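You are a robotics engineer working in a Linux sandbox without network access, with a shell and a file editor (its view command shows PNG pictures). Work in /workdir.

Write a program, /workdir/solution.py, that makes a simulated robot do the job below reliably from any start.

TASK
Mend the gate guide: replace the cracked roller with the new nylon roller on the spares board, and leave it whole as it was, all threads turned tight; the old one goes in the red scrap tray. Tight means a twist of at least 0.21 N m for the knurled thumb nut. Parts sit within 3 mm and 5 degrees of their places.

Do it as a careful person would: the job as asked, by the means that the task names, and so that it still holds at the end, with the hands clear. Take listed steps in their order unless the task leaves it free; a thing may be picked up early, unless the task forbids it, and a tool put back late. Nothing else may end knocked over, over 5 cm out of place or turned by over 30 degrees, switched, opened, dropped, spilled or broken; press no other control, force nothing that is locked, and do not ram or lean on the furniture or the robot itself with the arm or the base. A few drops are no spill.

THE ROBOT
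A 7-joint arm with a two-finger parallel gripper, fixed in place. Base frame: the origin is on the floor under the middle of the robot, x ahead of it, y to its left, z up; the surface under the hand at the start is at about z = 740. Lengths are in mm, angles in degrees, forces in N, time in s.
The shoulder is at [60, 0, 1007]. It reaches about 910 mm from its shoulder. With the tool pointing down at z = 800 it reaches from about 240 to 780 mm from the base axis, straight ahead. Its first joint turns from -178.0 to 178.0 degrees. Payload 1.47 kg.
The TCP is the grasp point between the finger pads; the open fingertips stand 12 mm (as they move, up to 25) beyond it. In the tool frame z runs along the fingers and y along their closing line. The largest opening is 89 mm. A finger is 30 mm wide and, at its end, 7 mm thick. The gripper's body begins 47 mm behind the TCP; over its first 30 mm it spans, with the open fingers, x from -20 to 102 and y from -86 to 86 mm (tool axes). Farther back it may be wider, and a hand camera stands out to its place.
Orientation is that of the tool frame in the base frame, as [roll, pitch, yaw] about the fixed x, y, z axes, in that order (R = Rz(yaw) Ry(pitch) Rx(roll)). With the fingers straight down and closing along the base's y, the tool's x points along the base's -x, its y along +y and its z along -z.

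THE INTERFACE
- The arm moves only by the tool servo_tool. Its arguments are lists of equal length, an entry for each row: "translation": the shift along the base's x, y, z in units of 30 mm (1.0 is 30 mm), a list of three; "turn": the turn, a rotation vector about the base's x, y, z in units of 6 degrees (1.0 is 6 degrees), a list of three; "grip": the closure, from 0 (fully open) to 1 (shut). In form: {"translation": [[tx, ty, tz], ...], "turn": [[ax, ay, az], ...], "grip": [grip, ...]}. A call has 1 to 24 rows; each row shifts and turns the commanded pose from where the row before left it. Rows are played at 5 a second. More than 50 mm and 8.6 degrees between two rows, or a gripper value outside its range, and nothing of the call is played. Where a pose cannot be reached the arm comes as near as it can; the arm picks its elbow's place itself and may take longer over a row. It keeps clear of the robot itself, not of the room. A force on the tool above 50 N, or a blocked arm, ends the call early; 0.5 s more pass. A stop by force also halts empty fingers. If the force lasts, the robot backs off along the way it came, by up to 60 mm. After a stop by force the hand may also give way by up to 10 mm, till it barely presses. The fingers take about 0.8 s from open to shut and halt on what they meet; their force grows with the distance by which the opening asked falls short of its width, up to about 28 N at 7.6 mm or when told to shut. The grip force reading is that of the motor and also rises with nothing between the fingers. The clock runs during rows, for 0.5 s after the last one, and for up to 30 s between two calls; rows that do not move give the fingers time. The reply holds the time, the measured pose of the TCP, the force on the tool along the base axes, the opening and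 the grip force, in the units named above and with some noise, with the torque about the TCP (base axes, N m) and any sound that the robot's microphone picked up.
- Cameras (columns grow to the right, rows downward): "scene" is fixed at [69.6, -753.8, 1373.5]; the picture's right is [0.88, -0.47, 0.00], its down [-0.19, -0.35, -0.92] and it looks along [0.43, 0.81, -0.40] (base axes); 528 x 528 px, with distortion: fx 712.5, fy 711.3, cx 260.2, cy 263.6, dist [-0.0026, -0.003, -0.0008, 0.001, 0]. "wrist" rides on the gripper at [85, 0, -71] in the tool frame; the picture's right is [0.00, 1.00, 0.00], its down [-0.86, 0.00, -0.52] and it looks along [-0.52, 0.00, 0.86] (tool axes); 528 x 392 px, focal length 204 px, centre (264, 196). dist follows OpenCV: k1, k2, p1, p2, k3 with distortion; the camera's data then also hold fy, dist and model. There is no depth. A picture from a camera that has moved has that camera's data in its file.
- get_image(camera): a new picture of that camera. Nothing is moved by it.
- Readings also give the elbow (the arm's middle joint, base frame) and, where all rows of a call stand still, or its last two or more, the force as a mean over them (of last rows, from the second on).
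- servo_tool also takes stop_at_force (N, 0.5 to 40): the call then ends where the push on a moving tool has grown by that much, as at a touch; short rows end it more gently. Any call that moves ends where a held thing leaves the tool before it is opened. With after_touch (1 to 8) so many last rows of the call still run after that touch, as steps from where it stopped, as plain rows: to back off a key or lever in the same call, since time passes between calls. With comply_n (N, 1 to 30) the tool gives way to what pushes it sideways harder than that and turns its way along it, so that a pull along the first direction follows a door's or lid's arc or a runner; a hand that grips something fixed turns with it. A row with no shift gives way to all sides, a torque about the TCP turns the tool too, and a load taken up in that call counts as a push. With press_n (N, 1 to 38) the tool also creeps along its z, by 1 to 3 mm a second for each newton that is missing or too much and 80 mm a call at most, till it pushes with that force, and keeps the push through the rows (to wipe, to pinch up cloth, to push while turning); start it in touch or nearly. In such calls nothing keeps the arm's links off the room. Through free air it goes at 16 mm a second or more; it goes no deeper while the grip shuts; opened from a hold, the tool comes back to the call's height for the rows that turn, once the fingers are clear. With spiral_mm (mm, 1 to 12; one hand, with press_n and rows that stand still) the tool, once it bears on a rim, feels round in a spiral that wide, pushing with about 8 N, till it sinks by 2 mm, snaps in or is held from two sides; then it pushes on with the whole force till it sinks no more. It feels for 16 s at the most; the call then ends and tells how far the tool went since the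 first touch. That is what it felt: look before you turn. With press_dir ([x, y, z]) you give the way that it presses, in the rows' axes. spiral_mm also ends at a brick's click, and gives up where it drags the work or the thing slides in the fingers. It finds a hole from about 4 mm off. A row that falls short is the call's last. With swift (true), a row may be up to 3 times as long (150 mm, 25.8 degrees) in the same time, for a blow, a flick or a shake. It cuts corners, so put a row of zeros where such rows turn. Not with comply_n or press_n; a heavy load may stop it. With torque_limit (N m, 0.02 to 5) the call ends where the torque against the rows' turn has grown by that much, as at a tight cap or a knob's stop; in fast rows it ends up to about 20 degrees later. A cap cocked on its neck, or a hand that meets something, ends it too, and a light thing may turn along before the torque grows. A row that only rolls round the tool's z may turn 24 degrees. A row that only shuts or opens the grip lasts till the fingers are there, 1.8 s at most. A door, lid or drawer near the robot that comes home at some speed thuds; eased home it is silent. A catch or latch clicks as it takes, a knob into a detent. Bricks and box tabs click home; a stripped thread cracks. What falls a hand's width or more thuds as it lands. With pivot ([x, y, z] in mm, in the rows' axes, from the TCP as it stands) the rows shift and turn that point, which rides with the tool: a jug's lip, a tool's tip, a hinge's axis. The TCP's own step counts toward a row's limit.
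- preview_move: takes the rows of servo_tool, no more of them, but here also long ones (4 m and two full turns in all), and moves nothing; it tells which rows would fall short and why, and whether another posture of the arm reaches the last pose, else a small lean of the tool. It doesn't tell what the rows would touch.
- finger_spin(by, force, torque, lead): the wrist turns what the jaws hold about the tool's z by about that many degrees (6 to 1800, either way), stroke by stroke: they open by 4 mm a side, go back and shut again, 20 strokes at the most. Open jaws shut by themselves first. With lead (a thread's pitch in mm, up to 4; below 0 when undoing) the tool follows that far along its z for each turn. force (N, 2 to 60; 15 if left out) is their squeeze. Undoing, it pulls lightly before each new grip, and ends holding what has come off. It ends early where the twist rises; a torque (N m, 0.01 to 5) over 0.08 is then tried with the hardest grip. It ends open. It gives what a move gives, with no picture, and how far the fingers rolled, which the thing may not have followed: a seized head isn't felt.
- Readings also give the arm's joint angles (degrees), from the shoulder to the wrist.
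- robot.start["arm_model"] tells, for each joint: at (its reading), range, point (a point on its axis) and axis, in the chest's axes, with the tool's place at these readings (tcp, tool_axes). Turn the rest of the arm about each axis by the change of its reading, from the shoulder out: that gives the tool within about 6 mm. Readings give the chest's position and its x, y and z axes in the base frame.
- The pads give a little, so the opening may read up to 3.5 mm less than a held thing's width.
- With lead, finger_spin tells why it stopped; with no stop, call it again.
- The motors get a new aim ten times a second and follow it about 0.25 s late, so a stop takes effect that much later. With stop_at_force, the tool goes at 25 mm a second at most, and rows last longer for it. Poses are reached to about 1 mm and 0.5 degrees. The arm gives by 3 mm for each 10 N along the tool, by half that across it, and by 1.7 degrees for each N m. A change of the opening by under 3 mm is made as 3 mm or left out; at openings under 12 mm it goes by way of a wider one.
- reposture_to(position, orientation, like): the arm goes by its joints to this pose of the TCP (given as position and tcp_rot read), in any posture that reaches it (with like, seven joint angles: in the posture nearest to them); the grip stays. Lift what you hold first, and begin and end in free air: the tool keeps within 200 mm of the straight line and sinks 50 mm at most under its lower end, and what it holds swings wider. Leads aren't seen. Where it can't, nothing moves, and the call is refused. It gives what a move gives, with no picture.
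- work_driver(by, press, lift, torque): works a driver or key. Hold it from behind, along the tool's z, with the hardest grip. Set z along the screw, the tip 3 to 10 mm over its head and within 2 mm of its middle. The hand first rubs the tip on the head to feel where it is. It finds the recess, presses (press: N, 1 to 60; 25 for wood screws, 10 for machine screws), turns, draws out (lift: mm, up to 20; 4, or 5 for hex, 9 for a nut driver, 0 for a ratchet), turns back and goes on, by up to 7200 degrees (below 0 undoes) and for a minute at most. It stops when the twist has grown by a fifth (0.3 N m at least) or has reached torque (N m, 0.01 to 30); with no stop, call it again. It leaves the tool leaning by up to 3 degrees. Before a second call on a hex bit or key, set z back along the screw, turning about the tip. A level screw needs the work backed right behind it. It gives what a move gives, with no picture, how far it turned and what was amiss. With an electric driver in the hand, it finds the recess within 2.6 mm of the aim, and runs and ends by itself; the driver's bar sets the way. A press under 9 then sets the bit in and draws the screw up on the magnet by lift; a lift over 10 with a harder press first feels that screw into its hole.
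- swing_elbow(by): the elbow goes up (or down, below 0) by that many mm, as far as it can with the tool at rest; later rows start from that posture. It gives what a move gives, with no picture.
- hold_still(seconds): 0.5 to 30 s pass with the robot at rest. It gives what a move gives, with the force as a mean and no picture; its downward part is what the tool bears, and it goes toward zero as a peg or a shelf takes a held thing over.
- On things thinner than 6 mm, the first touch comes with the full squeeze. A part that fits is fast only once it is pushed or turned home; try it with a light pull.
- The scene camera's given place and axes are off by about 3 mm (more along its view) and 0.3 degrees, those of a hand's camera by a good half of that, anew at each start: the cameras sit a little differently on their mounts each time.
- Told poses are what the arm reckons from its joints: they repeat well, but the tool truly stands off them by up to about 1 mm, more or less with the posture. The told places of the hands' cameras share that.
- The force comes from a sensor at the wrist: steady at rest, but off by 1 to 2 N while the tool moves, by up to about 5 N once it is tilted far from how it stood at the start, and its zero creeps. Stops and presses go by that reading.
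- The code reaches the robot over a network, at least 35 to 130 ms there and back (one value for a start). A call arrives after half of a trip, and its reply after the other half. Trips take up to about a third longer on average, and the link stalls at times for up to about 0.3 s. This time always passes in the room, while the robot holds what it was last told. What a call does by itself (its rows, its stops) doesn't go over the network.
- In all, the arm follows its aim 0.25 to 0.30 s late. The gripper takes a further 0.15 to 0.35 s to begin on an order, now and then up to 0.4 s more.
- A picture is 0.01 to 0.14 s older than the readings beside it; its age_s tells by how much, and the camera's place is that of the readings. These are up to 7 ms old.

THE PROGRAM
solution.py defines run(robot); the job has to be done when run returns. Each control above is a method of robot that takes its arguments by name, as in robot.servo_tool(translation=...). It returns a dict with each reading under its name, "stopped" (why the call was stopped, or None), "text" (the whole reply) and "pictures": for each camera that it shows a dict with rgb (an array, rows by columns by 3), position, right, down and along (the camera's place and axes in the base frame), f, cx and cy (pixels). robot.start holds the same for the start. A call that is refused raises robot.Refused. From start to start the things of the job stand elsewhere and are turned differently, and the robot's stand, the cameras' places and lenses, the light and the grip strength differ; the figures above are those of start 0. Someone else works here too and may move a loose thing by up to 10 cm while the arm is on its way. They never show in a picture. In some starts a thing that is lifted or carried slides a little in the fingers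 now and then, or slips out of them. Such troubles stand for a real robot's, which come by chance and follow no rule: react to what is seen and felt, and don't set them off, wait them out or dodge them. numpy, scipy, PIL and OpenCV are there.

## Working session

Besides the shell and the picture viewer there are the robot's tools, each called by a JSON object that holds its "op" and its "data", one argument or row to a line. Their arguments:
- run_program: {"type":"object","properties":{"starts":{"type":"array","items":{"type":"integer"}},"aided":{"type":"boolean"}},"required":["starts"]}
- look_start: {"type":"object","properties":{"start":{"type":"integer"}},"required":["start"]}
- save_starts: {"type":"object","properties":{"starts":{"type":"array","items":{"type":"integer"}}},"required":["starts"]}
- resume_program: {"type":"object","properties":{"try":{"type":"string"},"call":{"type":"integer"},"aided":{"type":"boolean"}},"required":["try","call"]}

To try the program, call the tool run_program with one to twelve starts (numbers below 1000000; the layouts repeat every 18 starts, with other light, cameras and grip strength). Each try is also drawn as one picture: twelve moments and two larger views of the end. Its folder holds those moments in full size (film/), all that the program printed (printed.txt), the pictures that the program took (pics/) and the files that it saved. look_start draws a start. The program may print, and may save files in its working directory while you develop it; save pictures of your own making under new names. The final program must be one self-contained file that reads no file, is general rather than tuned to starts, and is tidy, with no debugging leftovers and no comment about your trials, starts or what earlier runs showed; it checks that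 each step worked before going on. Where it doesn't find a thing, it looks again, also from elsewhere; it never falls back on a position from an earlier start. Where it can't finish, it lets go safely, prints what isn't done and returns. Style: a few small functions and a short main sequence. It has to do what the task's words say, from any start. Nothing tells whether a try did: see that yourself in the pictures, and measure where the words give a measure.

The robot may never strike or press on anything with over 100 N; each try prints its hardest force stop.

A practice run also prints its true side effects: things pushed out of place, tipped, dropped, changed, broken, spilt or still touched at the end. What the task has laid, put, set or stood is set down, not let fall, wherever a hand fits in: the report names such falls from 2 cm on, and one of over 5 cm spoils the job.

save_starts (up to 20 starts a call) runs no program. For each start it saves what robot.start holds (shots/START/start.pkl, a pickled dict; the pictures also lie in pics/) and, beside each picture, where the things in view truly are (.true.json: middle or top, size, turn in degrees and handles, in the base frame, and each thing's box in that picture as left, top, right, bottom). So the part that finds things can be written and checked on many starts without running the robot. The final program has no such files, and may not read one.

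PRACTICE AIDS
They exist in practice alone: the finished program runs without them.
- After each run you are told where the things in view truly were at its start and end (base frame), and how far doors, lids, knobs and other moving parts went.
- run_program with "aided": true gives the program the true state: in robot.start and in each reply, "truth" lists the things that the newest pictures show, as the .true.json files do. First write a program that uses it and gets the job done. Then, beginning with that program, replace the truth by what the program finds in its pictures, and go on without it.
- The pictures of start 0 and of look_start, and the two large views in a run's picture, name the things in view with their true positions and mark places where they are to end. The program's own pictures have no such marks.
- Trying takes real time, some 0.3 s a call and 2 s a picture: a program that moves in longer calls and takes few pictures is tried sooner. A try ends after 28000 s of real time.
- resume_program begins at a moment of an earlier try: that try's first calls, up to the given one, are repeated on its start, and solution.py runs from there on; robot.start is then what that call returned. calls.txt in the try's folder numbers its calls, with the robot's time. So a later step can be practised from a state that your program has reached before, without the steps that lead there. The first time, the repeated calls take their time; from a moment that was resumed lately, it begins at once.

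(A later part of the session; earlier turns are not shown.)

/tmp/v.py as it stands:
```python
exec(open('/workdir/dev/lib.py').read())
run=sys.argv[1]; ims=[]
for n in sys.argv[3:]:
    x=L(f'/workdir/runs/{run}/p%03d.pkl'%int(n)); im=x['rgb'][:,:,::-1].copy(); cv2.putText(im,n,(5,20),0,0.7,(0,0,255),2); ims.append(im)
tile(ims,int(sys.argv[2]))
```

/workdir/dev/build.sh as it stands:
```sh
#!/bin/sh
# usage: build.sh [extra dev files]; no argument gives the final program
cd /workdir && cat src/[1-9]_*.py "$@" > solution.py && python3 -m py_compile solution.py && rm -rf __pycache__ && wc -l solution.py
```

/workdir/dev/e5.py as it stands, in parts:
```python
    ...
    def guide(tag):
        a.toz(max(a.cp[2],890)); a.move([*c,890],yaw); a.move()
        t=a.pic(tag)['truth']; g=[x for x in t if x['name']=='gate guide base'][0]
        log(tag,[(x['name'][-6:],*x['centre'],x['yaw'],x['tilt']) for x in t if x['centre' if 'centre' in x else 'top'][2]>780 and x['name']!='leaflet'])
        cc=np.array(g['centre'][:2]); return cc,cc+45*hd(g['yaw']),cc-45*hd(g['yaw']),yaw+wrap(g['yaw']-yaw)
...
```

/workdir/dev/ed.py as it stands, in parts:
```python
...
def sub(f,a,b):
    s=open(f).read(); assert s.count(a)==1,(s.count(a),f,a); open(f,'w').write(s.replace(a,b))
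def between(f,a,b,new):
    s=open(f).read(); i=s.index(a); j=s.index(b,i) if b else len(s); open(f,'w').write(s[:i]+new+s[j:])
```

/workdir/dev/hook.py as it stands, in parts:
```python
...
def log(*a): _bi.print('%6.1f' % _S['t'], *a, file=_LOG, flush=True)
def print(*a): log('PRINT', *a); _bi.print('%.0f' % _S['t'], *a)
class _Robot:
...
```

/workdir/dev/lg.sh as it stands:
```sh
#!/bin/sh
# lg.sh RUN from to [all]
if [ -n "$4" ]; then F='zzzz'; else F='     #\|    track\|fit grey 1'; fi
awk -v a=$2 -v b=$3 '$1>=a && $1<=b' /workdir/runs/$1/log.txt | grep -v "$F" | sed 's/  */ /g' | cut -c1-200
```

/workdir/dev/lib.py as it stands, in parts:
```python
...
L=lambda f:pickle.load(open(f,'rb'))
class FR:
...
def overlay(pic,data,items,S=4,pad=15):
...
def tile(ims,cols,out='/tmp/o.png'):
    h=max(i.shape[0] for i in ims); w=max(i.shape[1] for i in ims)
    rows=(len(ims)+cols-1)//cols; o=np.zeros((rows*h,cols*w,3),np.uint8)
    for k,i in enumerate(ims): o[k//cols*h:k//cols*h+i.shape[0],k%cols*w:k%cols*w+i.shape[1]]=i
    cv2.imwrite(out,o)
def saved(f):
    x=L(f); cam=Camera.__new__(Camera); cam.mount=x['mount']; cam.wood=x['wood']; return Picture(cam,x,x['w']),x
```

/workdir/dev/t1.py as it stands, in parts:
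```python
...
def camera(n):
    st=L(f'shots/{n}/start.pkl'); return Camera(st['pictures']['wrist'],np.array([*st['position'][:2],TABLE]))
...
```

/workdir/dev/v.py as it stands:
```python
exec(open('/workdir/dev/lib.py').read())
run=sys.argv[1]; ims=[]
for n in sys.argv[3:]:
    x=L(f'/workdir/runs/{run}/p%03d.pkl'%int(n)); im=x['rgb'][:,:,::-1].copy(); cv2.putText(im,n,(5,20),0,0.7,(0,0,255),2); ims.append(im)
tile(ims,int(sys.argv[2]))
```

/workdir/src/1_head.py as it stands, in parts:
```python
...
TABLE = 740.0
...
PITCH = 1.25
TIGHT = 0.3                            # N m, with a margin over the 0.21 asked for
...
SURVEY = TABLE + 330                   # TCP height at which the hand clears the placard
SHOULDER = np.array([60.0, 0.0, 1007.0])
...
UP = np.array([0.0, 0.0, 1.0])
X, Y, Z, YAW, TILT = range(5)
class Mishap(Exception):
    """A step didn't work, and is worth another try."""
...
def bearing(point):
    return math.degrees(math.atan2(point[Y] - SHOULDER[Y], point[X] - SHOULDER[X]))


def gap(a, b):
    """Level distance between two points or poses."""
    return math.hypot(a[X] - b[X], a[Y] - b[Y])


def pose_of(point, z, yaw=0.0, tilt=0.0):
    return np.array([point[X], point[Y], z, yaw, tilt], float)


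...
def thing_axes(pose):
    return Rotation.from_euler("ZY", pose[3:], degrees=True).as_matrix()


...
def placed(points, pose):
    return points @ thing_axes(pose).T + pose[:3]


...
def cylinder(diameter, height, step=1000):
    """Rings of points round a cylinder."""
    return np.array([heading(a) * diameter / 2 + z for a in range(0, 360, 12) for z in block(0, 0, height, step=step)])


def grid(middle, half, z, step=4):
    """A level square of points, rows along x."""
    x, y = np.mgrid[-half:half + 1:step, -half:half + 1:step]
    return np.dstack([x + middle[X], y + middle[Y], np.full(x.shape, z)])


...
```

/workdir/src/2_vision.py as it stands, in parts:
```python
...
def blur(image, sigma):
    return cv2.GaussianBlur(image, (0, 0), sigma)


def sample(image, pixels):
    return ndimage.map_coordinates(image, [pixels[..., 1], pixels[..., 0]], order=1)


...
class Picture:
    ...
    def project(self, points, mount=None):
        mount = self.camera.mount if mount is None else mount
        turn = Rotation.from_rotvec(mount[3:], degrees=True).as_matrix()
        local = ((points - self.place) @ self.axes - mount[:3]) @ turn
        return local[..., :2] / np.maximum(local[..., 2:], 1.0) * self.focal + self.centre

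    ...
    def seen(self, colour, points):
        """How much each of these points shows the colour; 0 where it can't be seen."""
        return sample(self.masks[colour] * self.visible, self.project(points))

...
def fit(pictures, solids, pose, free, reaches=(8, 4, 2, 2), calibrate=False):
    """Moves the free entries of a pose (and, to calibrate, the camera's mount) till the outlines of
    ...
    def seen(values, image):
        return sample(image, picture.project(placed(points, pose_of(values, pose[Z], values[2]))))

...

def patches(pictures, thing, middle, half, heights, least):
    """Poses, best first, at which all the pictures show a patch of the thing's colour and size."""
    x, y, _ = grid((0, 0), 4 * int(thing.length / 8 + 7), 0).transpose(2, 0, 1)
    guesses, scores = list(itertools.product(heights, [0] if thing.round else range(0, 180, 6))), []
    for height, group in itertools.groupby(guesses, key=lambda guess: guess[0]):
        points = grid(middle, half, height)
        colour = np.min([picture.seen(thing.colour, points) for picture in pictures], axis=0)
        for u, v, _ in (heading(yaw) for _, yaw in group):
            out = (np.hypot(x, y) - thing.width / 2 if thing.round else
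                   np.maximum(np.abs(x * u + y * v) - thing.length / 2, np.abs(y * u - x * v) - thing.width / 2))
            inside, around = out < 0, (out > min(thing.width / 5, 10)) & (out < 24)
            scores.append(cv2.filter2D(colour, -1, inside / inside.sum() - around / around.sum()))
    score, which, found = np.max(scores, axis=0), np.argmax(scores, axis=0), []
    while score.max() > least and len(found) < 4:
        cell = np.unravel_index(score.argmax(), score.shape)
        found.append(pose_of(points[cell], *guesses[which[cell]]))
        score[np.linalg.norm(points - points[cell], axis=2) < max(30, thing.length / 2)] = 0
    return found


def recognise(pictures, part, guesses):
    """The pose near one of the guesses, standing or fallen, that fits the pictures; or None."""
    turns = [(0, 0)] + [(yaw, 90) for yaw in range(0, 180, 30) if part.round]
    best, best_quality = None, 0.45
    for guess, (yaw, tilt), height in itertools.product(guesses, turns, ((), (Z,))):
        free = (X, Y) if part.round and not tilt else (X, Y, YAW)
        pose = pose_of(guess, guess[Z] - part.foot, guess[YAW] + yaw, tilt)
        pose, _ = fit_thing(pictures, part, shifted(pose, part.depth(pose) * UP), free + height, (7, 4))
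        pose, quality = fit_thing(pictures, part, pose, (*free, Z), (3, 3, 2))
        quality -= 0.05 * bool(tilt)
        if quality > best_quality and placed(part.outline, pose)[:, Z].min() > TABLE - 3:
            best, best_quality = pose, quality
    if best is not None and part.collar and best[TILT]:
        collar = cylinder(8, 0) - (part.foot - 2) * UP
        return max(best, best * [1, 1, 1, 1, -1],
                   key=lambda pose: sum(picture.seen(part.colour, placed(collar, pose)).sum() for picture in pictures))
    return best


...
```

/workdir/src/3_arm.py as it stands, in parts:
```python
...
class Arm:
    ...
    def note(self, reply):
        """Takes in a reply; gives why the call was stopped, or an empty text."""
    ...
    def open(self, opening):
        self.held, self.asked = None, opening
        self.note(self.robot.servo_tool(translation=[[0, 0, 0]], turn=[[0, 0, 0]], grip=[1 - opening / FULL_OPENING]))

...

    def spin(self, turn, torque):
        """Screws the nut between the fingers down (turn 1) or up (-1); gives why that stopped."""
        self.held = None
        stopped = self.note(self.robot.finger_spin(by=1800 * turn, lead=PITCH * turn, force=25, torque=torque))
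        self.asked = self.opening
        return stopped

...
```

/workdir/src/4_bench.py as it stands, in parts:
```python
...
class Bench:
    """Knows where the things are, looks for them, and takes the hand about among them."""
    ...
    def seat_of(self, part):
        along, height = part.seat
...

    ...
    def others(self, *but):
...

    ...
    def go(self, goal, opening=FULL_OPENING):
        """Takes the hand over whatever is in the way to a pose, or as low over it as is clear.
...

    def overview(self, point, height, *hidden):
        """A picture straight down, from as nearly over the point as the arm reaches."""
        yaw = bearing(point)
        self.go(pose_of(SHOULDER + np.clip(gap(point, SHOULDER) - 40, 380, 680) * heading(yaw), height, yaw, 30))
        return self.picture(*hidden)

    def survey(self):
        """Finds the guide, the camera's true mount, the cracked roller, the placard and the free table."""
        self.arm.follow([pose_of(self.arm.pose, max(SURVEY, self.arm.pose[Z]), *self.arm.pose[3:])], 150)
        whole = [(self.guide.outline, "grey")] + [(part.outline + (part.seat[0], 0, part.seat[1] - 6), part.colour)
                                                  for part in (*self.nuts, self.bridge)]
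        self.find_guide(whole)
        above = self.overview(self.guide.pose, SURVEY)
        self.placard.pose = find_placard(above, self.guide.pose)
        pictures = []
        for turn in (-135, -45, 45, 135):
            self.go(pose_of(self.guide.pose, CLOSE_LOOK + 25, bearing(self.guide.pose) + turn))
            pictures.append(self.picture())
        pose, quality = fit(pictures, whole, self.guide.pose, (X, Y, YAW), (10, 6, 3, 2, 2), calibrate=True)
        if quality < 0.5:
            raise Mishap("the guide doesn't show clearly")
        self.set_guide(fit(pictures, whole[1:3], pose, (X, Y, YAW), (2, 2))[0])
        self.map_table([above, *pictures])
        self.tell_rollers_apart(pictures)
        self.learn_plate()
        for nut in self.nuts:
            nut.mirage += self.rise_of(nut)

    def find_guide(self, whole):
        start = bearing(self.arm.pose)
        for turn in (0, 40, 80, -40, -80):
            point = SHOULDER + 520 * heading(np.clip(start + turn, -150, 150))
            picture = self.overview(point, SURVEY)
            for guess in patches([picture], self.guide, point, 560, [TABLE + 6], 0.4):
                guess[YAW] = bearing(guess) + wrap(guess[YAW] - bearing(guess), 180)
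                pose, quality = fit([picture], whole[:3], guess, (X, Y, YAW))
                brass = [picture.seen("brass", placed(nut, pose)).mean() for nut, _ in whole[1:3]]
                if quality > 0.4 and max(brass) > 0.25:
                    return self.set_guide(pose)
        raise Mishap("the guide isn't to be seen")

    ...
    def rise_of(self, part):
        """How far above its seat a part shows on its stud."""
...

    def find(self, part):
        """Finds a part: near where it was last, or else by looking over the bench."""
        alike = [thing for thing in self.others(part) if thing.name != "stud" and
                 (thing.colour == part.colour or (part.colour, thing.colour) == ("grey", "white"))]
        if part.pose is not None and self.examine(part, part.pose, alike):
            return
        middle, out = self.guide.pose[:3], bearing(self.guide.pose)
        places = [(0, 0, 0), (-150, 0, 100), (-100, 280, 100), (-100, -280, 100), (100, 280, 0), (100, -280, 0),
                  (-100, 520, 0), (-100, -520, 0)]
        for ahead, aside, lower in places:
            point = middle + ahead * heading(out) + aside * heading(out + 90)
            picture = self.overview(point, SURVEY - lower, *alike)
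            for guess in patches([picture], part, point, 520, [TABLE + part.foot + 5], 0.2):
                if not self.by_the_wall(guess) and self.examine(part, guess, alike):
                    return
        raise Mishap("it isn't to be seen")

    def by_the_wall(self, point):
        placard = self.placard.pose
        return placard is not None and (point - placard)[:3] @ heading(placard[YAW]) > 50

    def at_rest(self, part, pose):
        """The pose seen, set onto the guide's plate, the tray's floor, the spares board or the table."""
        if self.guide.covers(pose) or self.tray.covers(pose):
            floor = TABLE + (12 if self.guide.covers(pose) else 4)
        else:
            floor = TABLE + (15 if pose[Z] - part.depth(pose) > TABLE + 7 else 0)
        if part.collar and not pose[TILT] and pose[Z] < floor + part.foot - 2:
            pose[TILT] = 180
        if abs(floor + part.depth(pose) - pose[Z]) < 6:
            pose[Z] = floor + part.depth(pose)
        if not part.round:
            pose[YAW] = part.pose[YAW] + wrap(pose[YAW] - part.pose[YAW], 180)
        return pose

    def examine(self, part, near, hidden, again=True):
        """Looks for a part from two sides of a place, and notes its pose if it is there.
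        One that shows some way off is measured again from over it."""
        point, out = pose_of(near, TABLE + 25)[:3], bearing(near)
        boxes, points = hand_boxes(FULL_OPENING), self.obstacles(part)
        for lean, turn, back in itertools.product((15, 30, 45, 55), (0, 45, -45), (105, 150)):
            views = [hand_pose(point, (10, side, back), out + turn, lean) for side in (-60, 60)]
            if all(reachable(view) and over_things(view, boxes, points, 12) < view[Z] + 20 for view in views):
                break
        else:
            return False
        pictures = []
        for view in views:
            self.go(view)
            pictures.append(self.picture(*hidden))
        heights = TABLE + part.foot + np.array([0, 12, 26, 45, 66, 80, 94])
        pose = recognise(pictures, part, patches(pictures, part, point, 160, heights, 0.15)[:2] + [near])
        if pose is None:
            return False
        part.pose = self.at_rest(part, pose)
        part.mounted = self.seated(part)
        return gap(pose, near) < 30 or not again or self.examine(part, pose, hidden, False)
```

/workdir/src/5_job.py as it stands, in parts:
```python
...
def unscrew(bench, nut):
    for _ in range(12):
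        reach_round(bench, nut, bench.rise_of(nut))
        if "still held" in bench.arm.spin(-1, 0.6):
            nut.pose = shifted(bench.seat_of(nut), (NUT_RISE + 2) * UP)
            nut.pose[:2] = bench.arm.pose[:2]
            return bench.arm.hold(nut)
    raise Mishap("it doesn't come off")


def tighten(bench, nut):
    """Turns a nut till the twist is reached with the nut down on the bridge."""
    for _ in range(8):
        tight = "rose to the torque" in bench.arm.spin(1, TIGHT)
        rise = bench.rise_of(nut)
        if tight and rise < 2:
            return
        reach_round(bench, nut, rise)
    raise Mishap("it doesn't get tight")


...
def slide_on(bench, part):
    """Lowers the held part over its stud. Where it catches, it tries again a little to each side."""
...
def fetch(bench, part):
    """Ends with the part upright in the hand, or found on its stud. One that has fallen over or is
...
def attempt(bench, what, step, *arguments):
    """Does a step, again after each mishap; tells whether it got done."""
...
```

```bash
cd /workdir && cat dev/ed.py && cat > /tmp/e.py <<'EOF'
exec(open('/workdir/dev/ed.py').read())
between(V,'def patches(','def recognise(','''def patches(pictures, thing, middle, half, heights, least, lone=1.0):
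    """Poses, best first, at which all the pictures show a patch of the thing's colour and size.
    The same colour round about counts against a patch, with the weight lone."""
    x, y, _ = grid((0, 0), 4 * int(thing.length / 8 + 7), 0).transpose(2, 0, 1)
    guesses, scores = list(itertools.product(heights, [0] if thing.round else range(0, 180, 6))), []
    for height, group in itertools.groupby(guesses, key=lambda guess: guess[0]):
        points = grid(middle, half, height)
        colour = np.min([picture.seen(thing.colour, points) for picture in pictures], axis=0)
        for u, v, _ in (heading(yaw) for _, yaw in group):
            out = (np.hypot(x, y) - thing.width / 2 if thing.round else
                   np.maximum(np.abs(x * u + y * v) - thing.length / 2, np.abs(y * u - x * v) - thing.width / 2))
            inside, around = out < 0, (out > min(thing.width / 5, 10)) & (out < 24)
            scores.append(cv2.filter2D(colour, -1, inside / inside.sum() - lone * around / around.sum()))
    score, which, found = np.max(scores, axis=0), np.argmax(scores, axis=0), []
    while score.max() > least and len(found) < 12:
        cell = np.unravel_index(score.argmax(), score.shape)
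        found.append(pose_of(points[cell], *guesses[which[cell]]))
        score[np.linalg.norm(points - points[cell], axis=2) < max(30, thing.length / 2)] = 0
    return found


''')
sub(B,'''    def overview(self, point, height, *hidden):
        """A picture straight down, from as nearly over the point as the arm reaches."""
        yaw = bearing(point)
        self.go(pose_of(SHOULDER + np.clip(gap(point, SHOULDER) - 40, 380, 680) * heading(yaw), height, yaw, 30))
        return self.picture(*hidden)''','''    def overview(self, point, hidden=(), lean=30):
        """A picture from high up, from as nearly over the point as the arm reaches."""
        yaw = bearing(point)
        self.go(pose_of(SHOULDER + np.clip(gap(point, SHOULDER) - 40, 380, 680) * heading(yaw), SURVEY, yaw, lean))
        return self.picture(*hidden)''')
s=open(B).read().replace('self.overview(self.guide.pose, SURVEY)','self.overview(self.guide.pose)').replace('self.overview(point, SURVEY)','self.overview(point)'); open(B,'w').write(s)
between(B,'    def find(self, part):','    def at_rest(','''    def find(self, part):
        """Finds a part: near where it was last, or else by looking over the bench."""
        if part.pose is not None and self.examine(part, part.pose):
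            return
        hidden, tried = self.look_alikes(part) + [self.guide] * (part is self.bridge), []
        for turn, (out, lean) in itertools.product((0, 28, -28, 56, -56), ((gap(self.guide.pose, SHOULDER), 30), (480, 5))):
            point = SHOULDER + out * heading(bearing(self.guide.pose) + turn)
            picture = self.overview(point, hidden, lean)
            guesses = [guess for guess in patches([picture], part, point, 520, [TABLE + part.foot + 5], 0.2, lone=2)
                       if self.within_reach(guess) and all(gap(guess, other) > 40 for other in tried)]
            for guess in guesses[:3]:
                if self.examine(part, guess):
                    return
                tried.append(guess)
        raise Mishap("it isn't to be seen")

    def look_alikes(self, part):
        """The things that could be taken for the part."""
        return [thing for thing in self.others(part) if thing is self.placard or (thing.round and part.round
                and thing.colour == part.colour)]

    def within_reach(self, point):
        """Whether a point is neither too near, nor too far, nor by the wall behind the placard."""
        placard = self.placard.pose
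        return 250 < gap(point, SHOULDER) < 880 and (placard is None or (point - placard)[:3] @ heading(placard[YAW]) < 50)

''')
sub(B,'def examine(self, part, near, hidden, again=True):','def examine(self, part, near, again=True):')
sub(B,'pictures.append(self.picture(*hidden))\n        heights','pictures.append(self.picture(*self.look_alikes(part)))\n        heights')
sub(B,'''        pose = recognise(pictures, part, patches(pictures, part, point, 160, heights, 0.15)[:2] + [near])
        if pose is None:
            return False''','''        guesses = patches(pictures, part, point, 160, heights, 0.15)[:3] + [near, self.seat_of(part)]
        pose = recognise(pictures, part, guesses)
        if pose is None or not self.within_reach(pose):
            return False''')
sub(B,'self.examine(part, pose, hidden, False)','self.examine(part, pose, False)')
# final nip
sub(A,'''    def spin(self, turn, torque):
        """Screws the nut between the fingers down (turn 1) or up (-1); gives why that stopped."""
        self.held = None
        stopped = self.note(self.robot.finger_spin(by=1800 * turn, lead=PITCH * turn, force=25, torque=torque))''','''    def spin(self, by, torque):
        """Screws the nut between the fingers down (or up, below 0); gives why that stopped."""
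        self.held = None
        stopped = self.note(self.robot.finger_spin(by=by, lead=math.copysign(PITCH, by), force=25, torque=torque))''')
sub(J,'bench.arm.spin(-1, 0.6)','bench.arm.spin(-1800, 0.6)')
sub(J,'''        tight = "rose to the torque" in bench.arm.spin(1, TIGHT)
''','''        tight = "rose to the torque" in bench.arm.spin(1800, TIGHT)
        if tight:
            bench.arm.spin(40, TIGHT + 0.1)             # a last nip, as far as the fingers hold
''')
EOF
python3 /tmp/e.py && cat > dev/torture.py <<'EOF'


# ======== development: many drops of one part ========
_servo0 = _Robot.__getattr__
import random as _rd
def _getattr(s, name):
    call = _servo0(s, name)
    if name != 'servo_tool': return call
    def servo(**kw):
        b = _S['bench']; part = b.arm.held if b else None
        if part is None or kw['grip'][0] < 1 or _S.get('way', 1e9) > 1e8: return call(**kw)
        d = np.cumsum(np.linalg.norm(kw['translation'], axis=1) * 30); n = len(d)
        if d[-1] < _S['way']: _S['way'] -= d[-1]; return call(**kw)
        k = int(np.searchsorted(d, _S['way'])); _S['way'] = 1e9; m = min(n, k + 3)
        g = 1 - (part.width + 8) / 89
        call(**dict(kw, translation=kw['translation'][:m], turn=kw['turn'][:m], grip=[1.0] * k + [g] * (m - k))); z = dict(translation=[[0, 0, 0]], turn=[[0, 0, 0]])
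        rep = call(grip=[g], **z); log('PRINT', 'DROP', part.name, 'at', ((np.array(rep['position']) - b.guide.pose[:3]) @ thing_axes(b.guide.pose) + (0, 0, 746)).round())
        return call(grip=[1.0], **z)
    return servo
_Robot.__getattr__ = _getattr
def _cycle(b, part, n, rng, off=None, on=None):
    for i in range(n):
        _S['way'] = rng.uniform(5, 150)
        if not attempt(b, 'off ' + part.name, off or lay_aside, part): return False
        _S['way'] = rng.uniform(90, 290)
        if not attempt(b, 'on ' + part.name, on or put_on, part): return False
    _S['way'] = 1e9
    return attempt(b, 'off ' + part.name, off or lay_aside, part)
def _nut_on(b, nut):
    if not nut.mounted: fetch(b, nut)
    if b.arm.held: slide_on(b, nut); b.arm.open(46)
    b.rise_of(nut)
def _run(robot):
    b = Bench(robot); rng = _rd.Random(int(robot.start['pictures']['wrist']['rgb'].sum()) + SEED)
    for step in [("guide", Bench.survey), ("tray", Bench.find_tray), ("new", Bench.find, b.new), ('n', lay_aside, b.nuts[0]), ('n', lay_aside, b.nuts[1])]:
        if not attempt(b, *step): return
    ok = _cycle(b, b.bridge, N['bridge'], rng)
    _S['way'] = 1e9
    if ok and N.get('spacer'):
        ok = _cycle(b, b.spacer, N['spacer'], rng); _S['way'] = 1e9
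        if not b.spacer.mounted and N.get('old'): ok = _cycle(b, b.old, N['old'], rng)
    _S['way'] = 1e9
    attempt(b, 'away', withdraw); print('END', ok)
EOF
cat > dev/cfg.py <<'EOF'

SEED=1; N={'bridge':7}
EOF
dev/build.sh dev/hook.py dev/cfg.py dev/torture.py
```

```text
H,V,A,B,J=['/workdir/src/'+n for n in ('1_head.py','2_vision.py','3_arm.py','4_bench.py','5_job.py')]
def sub(f,a,b):
    s=open(f).read(); assert s.count(a)==1,(s.count(a),f,a); open(f,'w').write(s.replace(a,b))
def between(f,a,b,new):
    s=open(f).read(); i=s.index(a); j=s.index(b,i) if b else len(s); open(f,'w').write(s[:i]+new+s[j:])
1130 solution.py
```

{"op": "run_program", "data": {
  "starts": [4,6,7,8],
  "aided": true
}}

```text
start 4: the program ran to its end; ended at 147 s after 85 calls; force stops 0; side effects: none; picture: runs/017_start4/film.png
truly, at the start (base frame, mm): gate guide base middle [534.0, 249.0, 789.0], turned -106.0 degrees; nylon roller middle [547.0, 293.0, 786.0], turned -106.0 degrees; roller spacer middle [547.0, 293.0, 812.0], turned -106.0 degrees; nylon roller middle [518.0, 543.0, 775.0], turned 48.0 degrees; roller spacer middle [522.0, 206.0, 812.0], turned -106.0 degrees; guide bridge middle [534.0, 249.0, 823.0], turned -106.0 degrees; knurled thumb nut middle [547.0, 293.0, 835.0], turned -106.0 degrees; knurled thumb nut middle [522.0, 206.0, 835.0], turned -106.0 degrees; cracked roller middle [522.0, 206.0, 786.0], turned -106.0 degrees; guide scrap top [576.0, -35.0, 744.0], turned -71.0 degrees
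truly, at the end (base frame, mm): gate guide base middle [534.0, 249.0, 789.0], turned -106.0 degrees; nylon roller middle [547.0, 293.0, 786.0], turned -106.0 degrees; roller spacer middle [547.0, 293.0, 812.0], turned -106.0 degrees; nylon roller middle [518.0, 543.0, 775.0], turned 48.0 degrees; roller spacer middle [522.0, 206.0, 812.0], turned -106.0 degrees; guide bridge middle [534.0, 249.0, 823.0], turned -106.0 degrees; knurled thumb nut middle [547.0, 293.0, 835.0], turned -106.0 degrees; knurled thumb nut middle [522.0, 206.0, 835.0], turned -106.0 degrees; cracked roller middle [522.0, 206.0, 786.0], turned -106.0 degrees; guide scrap top [576.0, -35.0, 744.0], turned -71.0 degrees
35 guide: the guide isn't to be seen
67 guide: the guide isn't to be seen
94 guide: the guide isn't to be seen
121 guide: the guide isn't to be seen
147 guide: the guide isn't to be seen

start 6: the program ran to its end; ended at 827 s after 237 calls; force stops 0; side effects: none; picture: runs/017_start6/film.png
truly, at the start (base frame, mm): gate guide base middle [595.0, 207.0, 789.0], turned -126.0 degrees; nylon roller middle [621.0, 244.0, 786.0], turned -126.0 degrees; roller spacer middle [621.0, 244.0, 812.0], turned -126.0 degrees; nylon roller middle [574.0, 523.0, 775.0], turned 46.0 degrees; roller spacer middle [568.0, 171.0, 812.0], turned -126.0 degrees; guide bridge middle [595.0, 207.0, 823.0], turned -126.0 degrees; knurled thumb nut middle [621.0, 244.0, 835.0], turned -126.0 degrees; knurled thumb nut middle [568.0, 171.0, 835.0], turned -126.0 degrees; cracked roller middle [568.0, 171.0, 786.0], turned -126.0 degrees; guide scrap top [613.0, -14.0, 744.0], turned -76.0 degrees; red scrap tray middle [613.0, -14.0, 757.0], turned -76.0 degrees
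truly, at the end (base frame, mm): gate guide base middle [594.0, 208.0, 789.0], turned -125.0 degrees; nylon roller middle [620.0, 244.0, 786.0], turned -125.0 degrees; roller spacer middle [620.0, 244.0, 812.0], turned -125.0 degrees; nylon roller middle [574.0, 523.0, 775.0], turned 46.0 degrees; roller spacer middle [568.0, 171.0, 812.0], turned -125.0 degrees; guide bridge middle [530.0, 246.0, 744.0], turned -125.0 degrees; knurled thumb nut middle [451.0, 192.0, 748.0], turned -59.0 degrees; knurled thumb nut middle [468.0, 112.0, 748.0], turned 107.0 degrees; cracked roller middle [568.0, 171.0, 786.0], turned -125.0 degrees; guide scrap top [613.0, -14.0, 744.0], turned -76.0 degrees
729 off bridge: the fingers don't hold it
783 on bridge: the fingers don't hold it
799 on bridge: there is no room to take hold of it
806 on bridge: there is no room to take hold of it
814 on bridge: there is no room to take hold of it
822 on bridge: there is no room to take hold of it
826 END False

start 7: the program ran to its end; ended at 768 s after 239 calls; force stops 0; side effects: none; picture: runs/017_start7/film.png
truly, at the start (base frame, mm): gate guide base middle [498.0, 334.0, 789.0], turned -76.0 degrees; nylon roller middle [487.0, 378.0, 786.0], turned -76.0 degrees; roller spacer middle [487.0, 378.0, 812.0], turned -76.0 degrees; nylon roller middle [539.0, 507.0, 775.0], turned 167.0 degrees; roller spacer middle [508.0, 291.0, 812.0], turned -76.0 degrees; guide bridge middle [498.0, 334.0, 823.0], turned -76.0 degrees; knurled thumb nut middle [487.0, 378.0, 835.0], turned -76.0 degrees; knurled thumb nut middle [508.0, 291.0, 835.0], turned -76.0 degrees; cracked roller middle [508.0, 291.0, 786.0], turned -76.0 degrees; guide scrap top [569.0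, 10.0, 744.0], turned -97.0 degrees
truly, at the end (base frame, mm): gate guide base middle [497.0, 334.0, 789.0], turned -76.0 degrees; nylon roller middle [487.0, 378.0, 786.0], turned -76.0 degrees; roller spacer middle [487.0, 378.0, 812.0], turned -76.0 degrees; nylon roller middle [539.0, 507.0, 775.0], turned 167.0 degrees; roller spacer middle [508.0, 291.0, 812.0], turned -76.0 degrees; guide bridge middle [430.0, 326.0, 744.0], turned -76.0 degrees; knurled thumb nut middle [385.0, 256.0, 748.0], turned -85.0 degrees; knurled thumb nut middle [418.0, 192.0, 748.0], turned -18.0 degrees; cracked roller middle [508.0, 291.0, 786.0], turned -76.0 degrees; guide scrap top [569.0, 10.0, 744.0], turned -97.0 degrees
664 off bridge: the fingers don't hold it
725 on bridge: the fingers don't hold it
742 on bridge: there is no room to take hold of it
749 on bridge: there is no room to take hold of it
757 on bridge: there is no room to take hold of it
764 on bridge: there is no room to take hold of it
768 END False

start 8: the program ran to its end; ended at 767 s after 203 calls; force stops 0; side effects: none; picture: runs/017_start8/film.png
truly, at the start (base frame, mm): gate guide base middle [578.0, 247.0, 789.0], turned -74.0 degrees; nylon roller middle [565.0, 290.0, 786.0], turned -74.0 degrees; roller spacer middle [565.0, 290.0, 812.0], turned -74.0 degrees; nylon roller middle [602.0, 484.0, 775.0], turned 148.0 degrees; roller spacer middle [590.0, 203.0, 812.0], turned -74.0 degrees; guide bridge middle [578.0, 247.0, 823.0], turned -74.0 degrees; knurled thumb nut middle [565.0, 290.0, 835.0], turned -74.0 degrees; knurled thumb nut middle [590.0, 203.0, 835.0], turned -74.0 degrees; cracked roller middle [590.0, 203.0, 786.0], turned -74.0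 degrees; guide scrap top [661.0, 28.0, 744.0], turned -91.0 degrees; red scrap tray middle [661.0, 28.0, 757.0], turned -91.0 degrees
truly, at the end (base frame, mm): gate guide base middle [577.0, 246.0, 789.0], turned -74.0 degrees; nylon roller middle [563.0, 290.0, 786.0], turned -70.0 degrees; roller spacer middle [564.0, 289.0, 812.0], turned -70.0 degrees; nylon roller middle [602.0, 484.0, 775.0], turned 148.0 degrees; roller spacer middle [589.0, 203.0, 812.0], turned -74.0 degrees; guide bridge middle [489.0, 216.0, 744.0], turned -84.0 degrees; knurled thumb nut middle [449.0, 198.0, 748.0], turned -34.0 degrees; knurled thumb nut middle [466.0, 118.0, 748.0], turned 169.0 degrees; cracked roller middle [589.0, 203.0, 786.0], turned -74.0 degrees; guide scrap top [661.0, 28.0, 744.0], turned -91.0 degrees
725 off bridge: the fingers don't hold it
741 off bridge: there is no room to take hold of it
748 off bridge: there is no room to take hold of it
756 off bridge: there is no room to take hold of it
764 off bridge: there is no room to take hold of it
767 END False
```

```bash
cd /workdir && dev/lg.sh 017_start4 0 36 all | grep -v '#' | head -40; python3 dev/v.py 017_start4 3 0 1 2
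```

```text
 0.0 > survey 
 6.8 pic 0 overview call 4
 6.8 < patches guide = ([530.26 250.14 746. 72. 0. ] [762.26 442.14 746. 36. 0. ] [966.26 -85.86 746. 30. 0. ] [782.26 74.14 746. 156. 0. ]) cpu 0.2
 6.8 fit grey 3 from [530.26 250.14 746. 72. 0. ] by [3.56 0.55 0. 2.17 0. ] q 0.72 
 6.8 fit grey 3 from [762.26 442.14 746. 36. 0. ] by [ 0.66 -2.04 0. -0.48 0. ] q 0.22 
 6.8 fit grey 3 from [966.26 -85.86 746. 30. 0. ] by [-6.92 11.96 0. -6.78 0. ] q 0.09 
 6.8 fit grey 3 from [782.26 74.14 746. -24. 0. ] by [-10.34 2.86 0. 0.39 0. ] q 0.25 
 6.8 fit grey 3 from [898.26 254.14 746. -60. 0. ] by [-16.27 -5.54 0. -6.03 0. ] q 0.18 
 6.8 fit grey 3 from [750.26 270.14 746. 90. 0. ] by [-0.99 3.25 0. 0.17 0. ] q 0.35 
 6.8 fit grey 3 from [798.26 354.14 746. 6. 0. ] by [-5.76 -4.86 0. -1.42 0. ] q 0.17 
 12.6 pic 1 overview call 7
 12.6 < patches guide = ([749.04 379.57 746. 90. 0. ] [553.04 251.57 746. 96. 0. ] [749.04 283.57 746. 90. 0. ] [125.04 351.57 746. 162. 0. ]) cpu 0.1
 12.6 fit grey 3 from [749.04 379.57 746. 90. 0. ] by [-3.59 -0.68 0. -0.22 0. ] q 0.67 
 12.6 fit grey 3 from [553.04 251.57 746. 96. 0. ] by [-2.09 -2.92 0. -1.26 0. ] q 0.38 
 12.6 fit grey 3 from [749.04 283.57 746. 90. 0. ] by [-3.8 -0.81 0. 0.21 0. ] q 0.66 
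 12.6 fit grey 3 from [125.04 351.57 746. 162. 0. ] by [-21.65 -16.86 0. 17.38 0. ] q 0.51 
 18.3 pic 2 overview call 10
 18.3 < patches guide = ([-86.26 324.59 746. 18. 0. ] [125.74 636.59 746. 90. 0. ] [-654.26 512.59 746. 0. 0. ]) cpu 0.1
 18.3 fit grey 3 from [-86.26 324.59 746. 198. 0. ] by [-4.47 3.45 0. 26.71 0. ] q 0.21 
 18.3 fit grey 3 from [125.74 636.59 746. 90. 0. ] by [-0.42 1.97 0. 0.42 0. ] q 0.23 
 18.3 fit grey 3 from [-654.26 512.59 746. 180. 0. ] by [-13.96 -27.09 0. 20.72 0. ] q 0.61 
 29.5 pic 3 overview call 14
 29.5 < patches guide = ([ 783.19 -530.71 746. 0. 0. ] [947.19 9.29 746. 78. 0. ] [943.19 -86.71 746. 90. 0. ] [751.19 317.29 746. 90. 0. ]) cpu 0.2
 29.5 fit grey 3 from [ 783.19 -530.71 746. 0. 0. ] by [-1.68 5.82 0. 0.2 0. ] q 0.48 
 29.5 fit grey 3 from [947.19 9.29 746. 78. 0. ] by [-9.89 3.71 0. 12.14 0. ] q 0.28 
 29.5 fit grey 3 from [943.19 -86.71 746. -90. 0. ] by [-5.75 -0. 0. 0.03 0. ] q 0.54 
 29.5 fit grey 3 from [751.19 317.29 746. 90. 0. ] by [-1.46 -1.85 0. 0.06 0. ] q 0.41 
 29.5 fit grey 3 from [1003.19 261.29 746. 90. 0. ] by [ 5.8 0.73 0. -7.28 0. ] q 0.20 
 29.5 fit grey 3 from [795.19 109.29 746. -0. 0. ] by [ -0.36 -10.06 0. 0.29 0. ] q 0.38 
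 29.5 fit grey 3 from [ 915.19 -178.71 746. 66. 0. ] by [ 2.47 -12.69 0. 10.34 0. ] q 0.10 
 35.3 pic 4 overview call 17
 35.3 < patches guide = ([ 934.8 -297.89 746. 90. 0. ] [ 934.8 -393.89 746. 90. 0. ] [ 618.8 -589.89 746. 90. 0. ] [ 762.8 -541.89 746. 36. 0. ]) cpu 0.2
 35.3 fit grey 3 from [ 934.8 -297.89 746. -90. 0. ] by [-1.86 4.69 0. -0.12 0. ] q 0.51 
 35.3 fit grey 3 from [ 934.8 -393.89 746. -90. 0. ] by [-2.04 17.05 0. -0.17 0. ] q 0.46 
 35.3 fit grey 3 from [ 618.8 -589.89 746. -90. 0. ] by [-4.02 10.76 0. 0.06 0. ] q 0.34 
 35.3 fit grey 3 from [ 762.8 -541.89 746. 36. 0. ] by [-5.9 -4.58 0. 20.7 0. ] q 0.18 
 35.3 PRINT guide: the guide isn't to be seen
 35.3 > survey 
```

View /tmp/o.png

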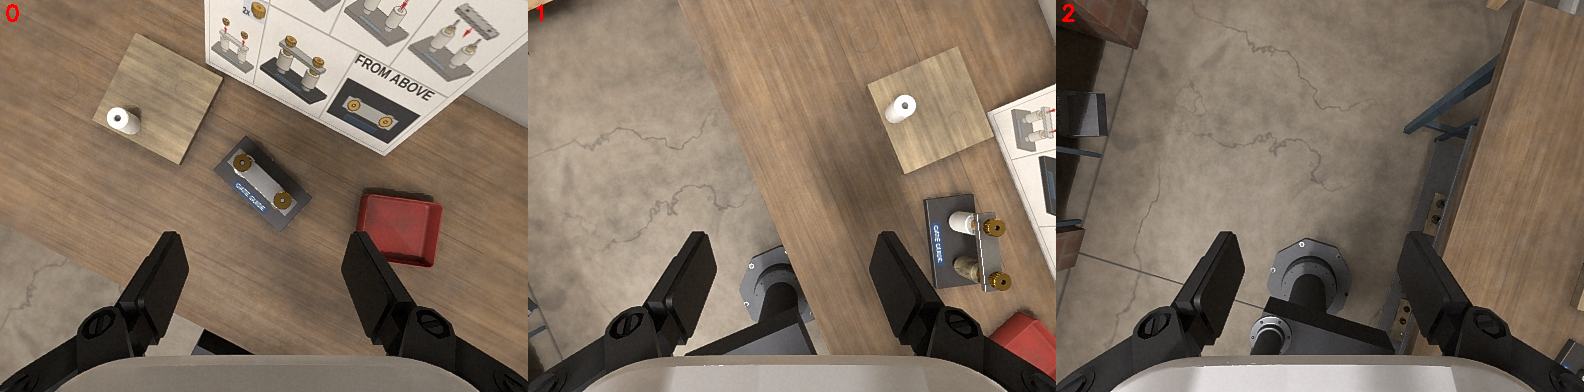

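```bash
cd /workdir && ls shots | tr '\n' ' '; cat dev/t8.py; cat > /tmp/c.py <<'EOF'
exec(open('/workdir/dev/lib.py').read())
import os
for run in sorted(glob.glob('/workdir/runs/0[01]*')):
    f=run+'/p000.pkl'
    if not os.path.exists(f): continue
    x=L(f)
    if 'mount' not in x or not x['truth']: continue
    p,x=saved(f); rgb=x['rgb'].astype(np.float32)/p.camera.wood.astype(np.float32)
    red,green,blue=cv2.split(blur(rgb,0.7)); light=(red+green+blue)/3
    warm,olive,yellow=(blur(c,0.8)/(blur(light,0.8)+5) for c in (red-blue,2*green-red-blue,green-blue))
    out=[]
    for t in x['truth']:
        if 'nut' in t['name']:
            px=p.project(cylinder(18,0)+np.array(t['centre'])+6*UP); out.append(np.array([np.median(sample(i,px)) for i in (yellow,olive,warm,light,p.masks['brass'])]))
    print(run[-12:],p.camera.wood,*out)
EOF
python3 /tmp/c.py
```

```text
0 1 10 11 12 13 14 15 16 17 2 3 4 5 6 7 8 9 exec(open('/workdir/dev/t4.py').read().split("ex('008_start5',5,36")[0])
for run,a,b,t in L('/tmp/cases.pkl'):
    n0=int(run.split('start')[1]); n=int(a[-7:-4])
    def get(b):
        c=[p for p in (*b.nuts,b.spacer) if p.name in t['name']]
        return min(c,key=lambda p: 0 if p.pose is None else gap(p.pose,t['centre']))
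    ex(run,n0,n,get,t['centre'][:2])
ex('008_start5',5,36,lambda b:b.new,(169,-527))
ex('008_start0',0,56,lambda b:b.nuts[0],(476,182))
ex('011_start5',5,17,lambda b:b.nuts[1],(207,-447))
for n in (15,16):
    pic,x=saved('/workdir/runs/011_start5/p%03d.pkl'%n); nut=make_nut(0)
    p,q=fit_thing([pic],nut,np.array((207.6,-447.03,838,0,0)),(Z,),(4,2,2)); print(p,q,pic.seen('brass',placed(nut.outline*.8,p)).mean())
s/008_start0 [1.22 1.02 0.76] [ 0.49  0.35  0.62 37.56  1.  ] [ 0.52  0.38  0.66 31.55  1.  ]
s/008_start5 [1.18 1.02 0.8 ] [ 0.58  0.43  0.72 43.18  1.  ] [ 0.7   0.48  0.92 23.4   1.  ]
s/011_start1 [1.31 0.99 0.71] [0. 0. 0. 0. 0.] [ 0.64  0.5   0.79 47.99  1.  ]
/011_start10 [1.27 1.   0.73] [ 0.63  0.46  0.81 38.34  1.  ] [ 0.67  0.5   0.84 38.47  1.  ]
/011_start12 [1.27 1.   0.73] [ 0.5   0.39  0.6  64.01  1.  ] [ 0.41  0.34  0.48 96.27  0.99]
s/011_start5 [1.18 1.02 0.8 ] [ 0.57  0.42  0.7  44.07  1.  ] [ 0.72  0.47  0.97 23.64  1.  ]
s/012_start1 [1.31 0.99 0.71] [0. 0. 0. 0. 0.] [ 0.64  0.5   0.79 47.99  1.  ]
/012_start10 [1.27 1.   0.73] [ 0.64  0.45  0.82 37.64  1.  ] [ 0.68  0.5   0.86 37.75  1.  ]
/012_start12 [1.27 1.   0.73] [ 0.49  0.4   0.59 66.13  1.  ] [ 0.42  0.35  0.49 97.54  1.  ]
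s/012_start5 [1.18 1.02 0.8 ] [ 0.59  0.45  0.73 42.57  1.  ] [ 0.72  0.47  0.97 22.75  1.  ]
/013_start15 [1.21 1.02 0.78] [ 0.66  0.46  0.87 27.56  1.  ] [ 0.7   0.49  0.92 30.89  1.  ]
s/013_start2 [1.21 1.01 0.78] [0. 0. 0. 0. 0.] [ 0.57  0.44  0.69 63.81  1.  ]
s/013_start3 [1.19 1.02 0.79] [ 0.51  0.37  0.64 51.97  1.  ] [ 0.44  0.35  0.54 82.36  1.  ]
s/013_start9 [1.25 1.   0.75] [ 0.63  0.43  0.82 52.52  1.  ] [ 0.64  0.45  0.82 52.88  1.  ]
s/017_start4 [1.2  0.99 0.8 ] [ 0.52  0.39  0.65 54.72  1.  ] [ 0.55  0.43  0.67 60.38  1.  ]
s/017_start6 [1.23 1.01 0.76] [0. 0. 0. 0. 0.] [ 0.6   0.44  0.75 32.47  1.  ]
s/017_start7 [1.21 1.01 0.78] [ 0.63  0.44  0.8  28.16  1.  ] [ 0.65  0.46  0.85 32.69  1.  ]
s/017_start8 [1.22 1.01 0.77] [ 0.6   0.45  0.76 47.62  1.  ] [ 0.69  0.52  0.85 42.55  1.  ]
```

```bash
cd /workdir && cat > /tmp/c.py <<'EOF'
exec(open('/workdir/dev/lib.py').read())
p,x=saved('/workdir/runs/017_start4/p000.pkl'); b=Bench(FR(4))
whole = [(b.guide.outline, "grey")] + [(part.outline + (part.seat[0], 0, part.seat[1] - 6), part.colour) for part in (*b.nuts, b.bridge)]
pose,q=fit([p],whole[:3],np.array([530.26,250.14,746,72,0]),(X,Y,YAW)); print(pose,q)
print([p.seen('brass',placed(n,pose)).mean() for n,_ in whole[1:3]])
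a=overlay(p,x,[(s,c,pose) for s,c in whole[:3]],S=6)
x2=dict(x,rgb=(np.dstack([p.masks['brass'],p.masks['grey'],p.visible])*255).astype(np.uint8))
tile([a,overlay(p,x2,[(s,c,pose) for s,c in whole[:3]],S=6)],2)
EOF
python3 /tmp/c.py
```

```text
[533.82 250.7  746.    74.17   0.  ] 0.7150104575421109
[np.float32(0.118802406), np.float32(0.1743207)]
```

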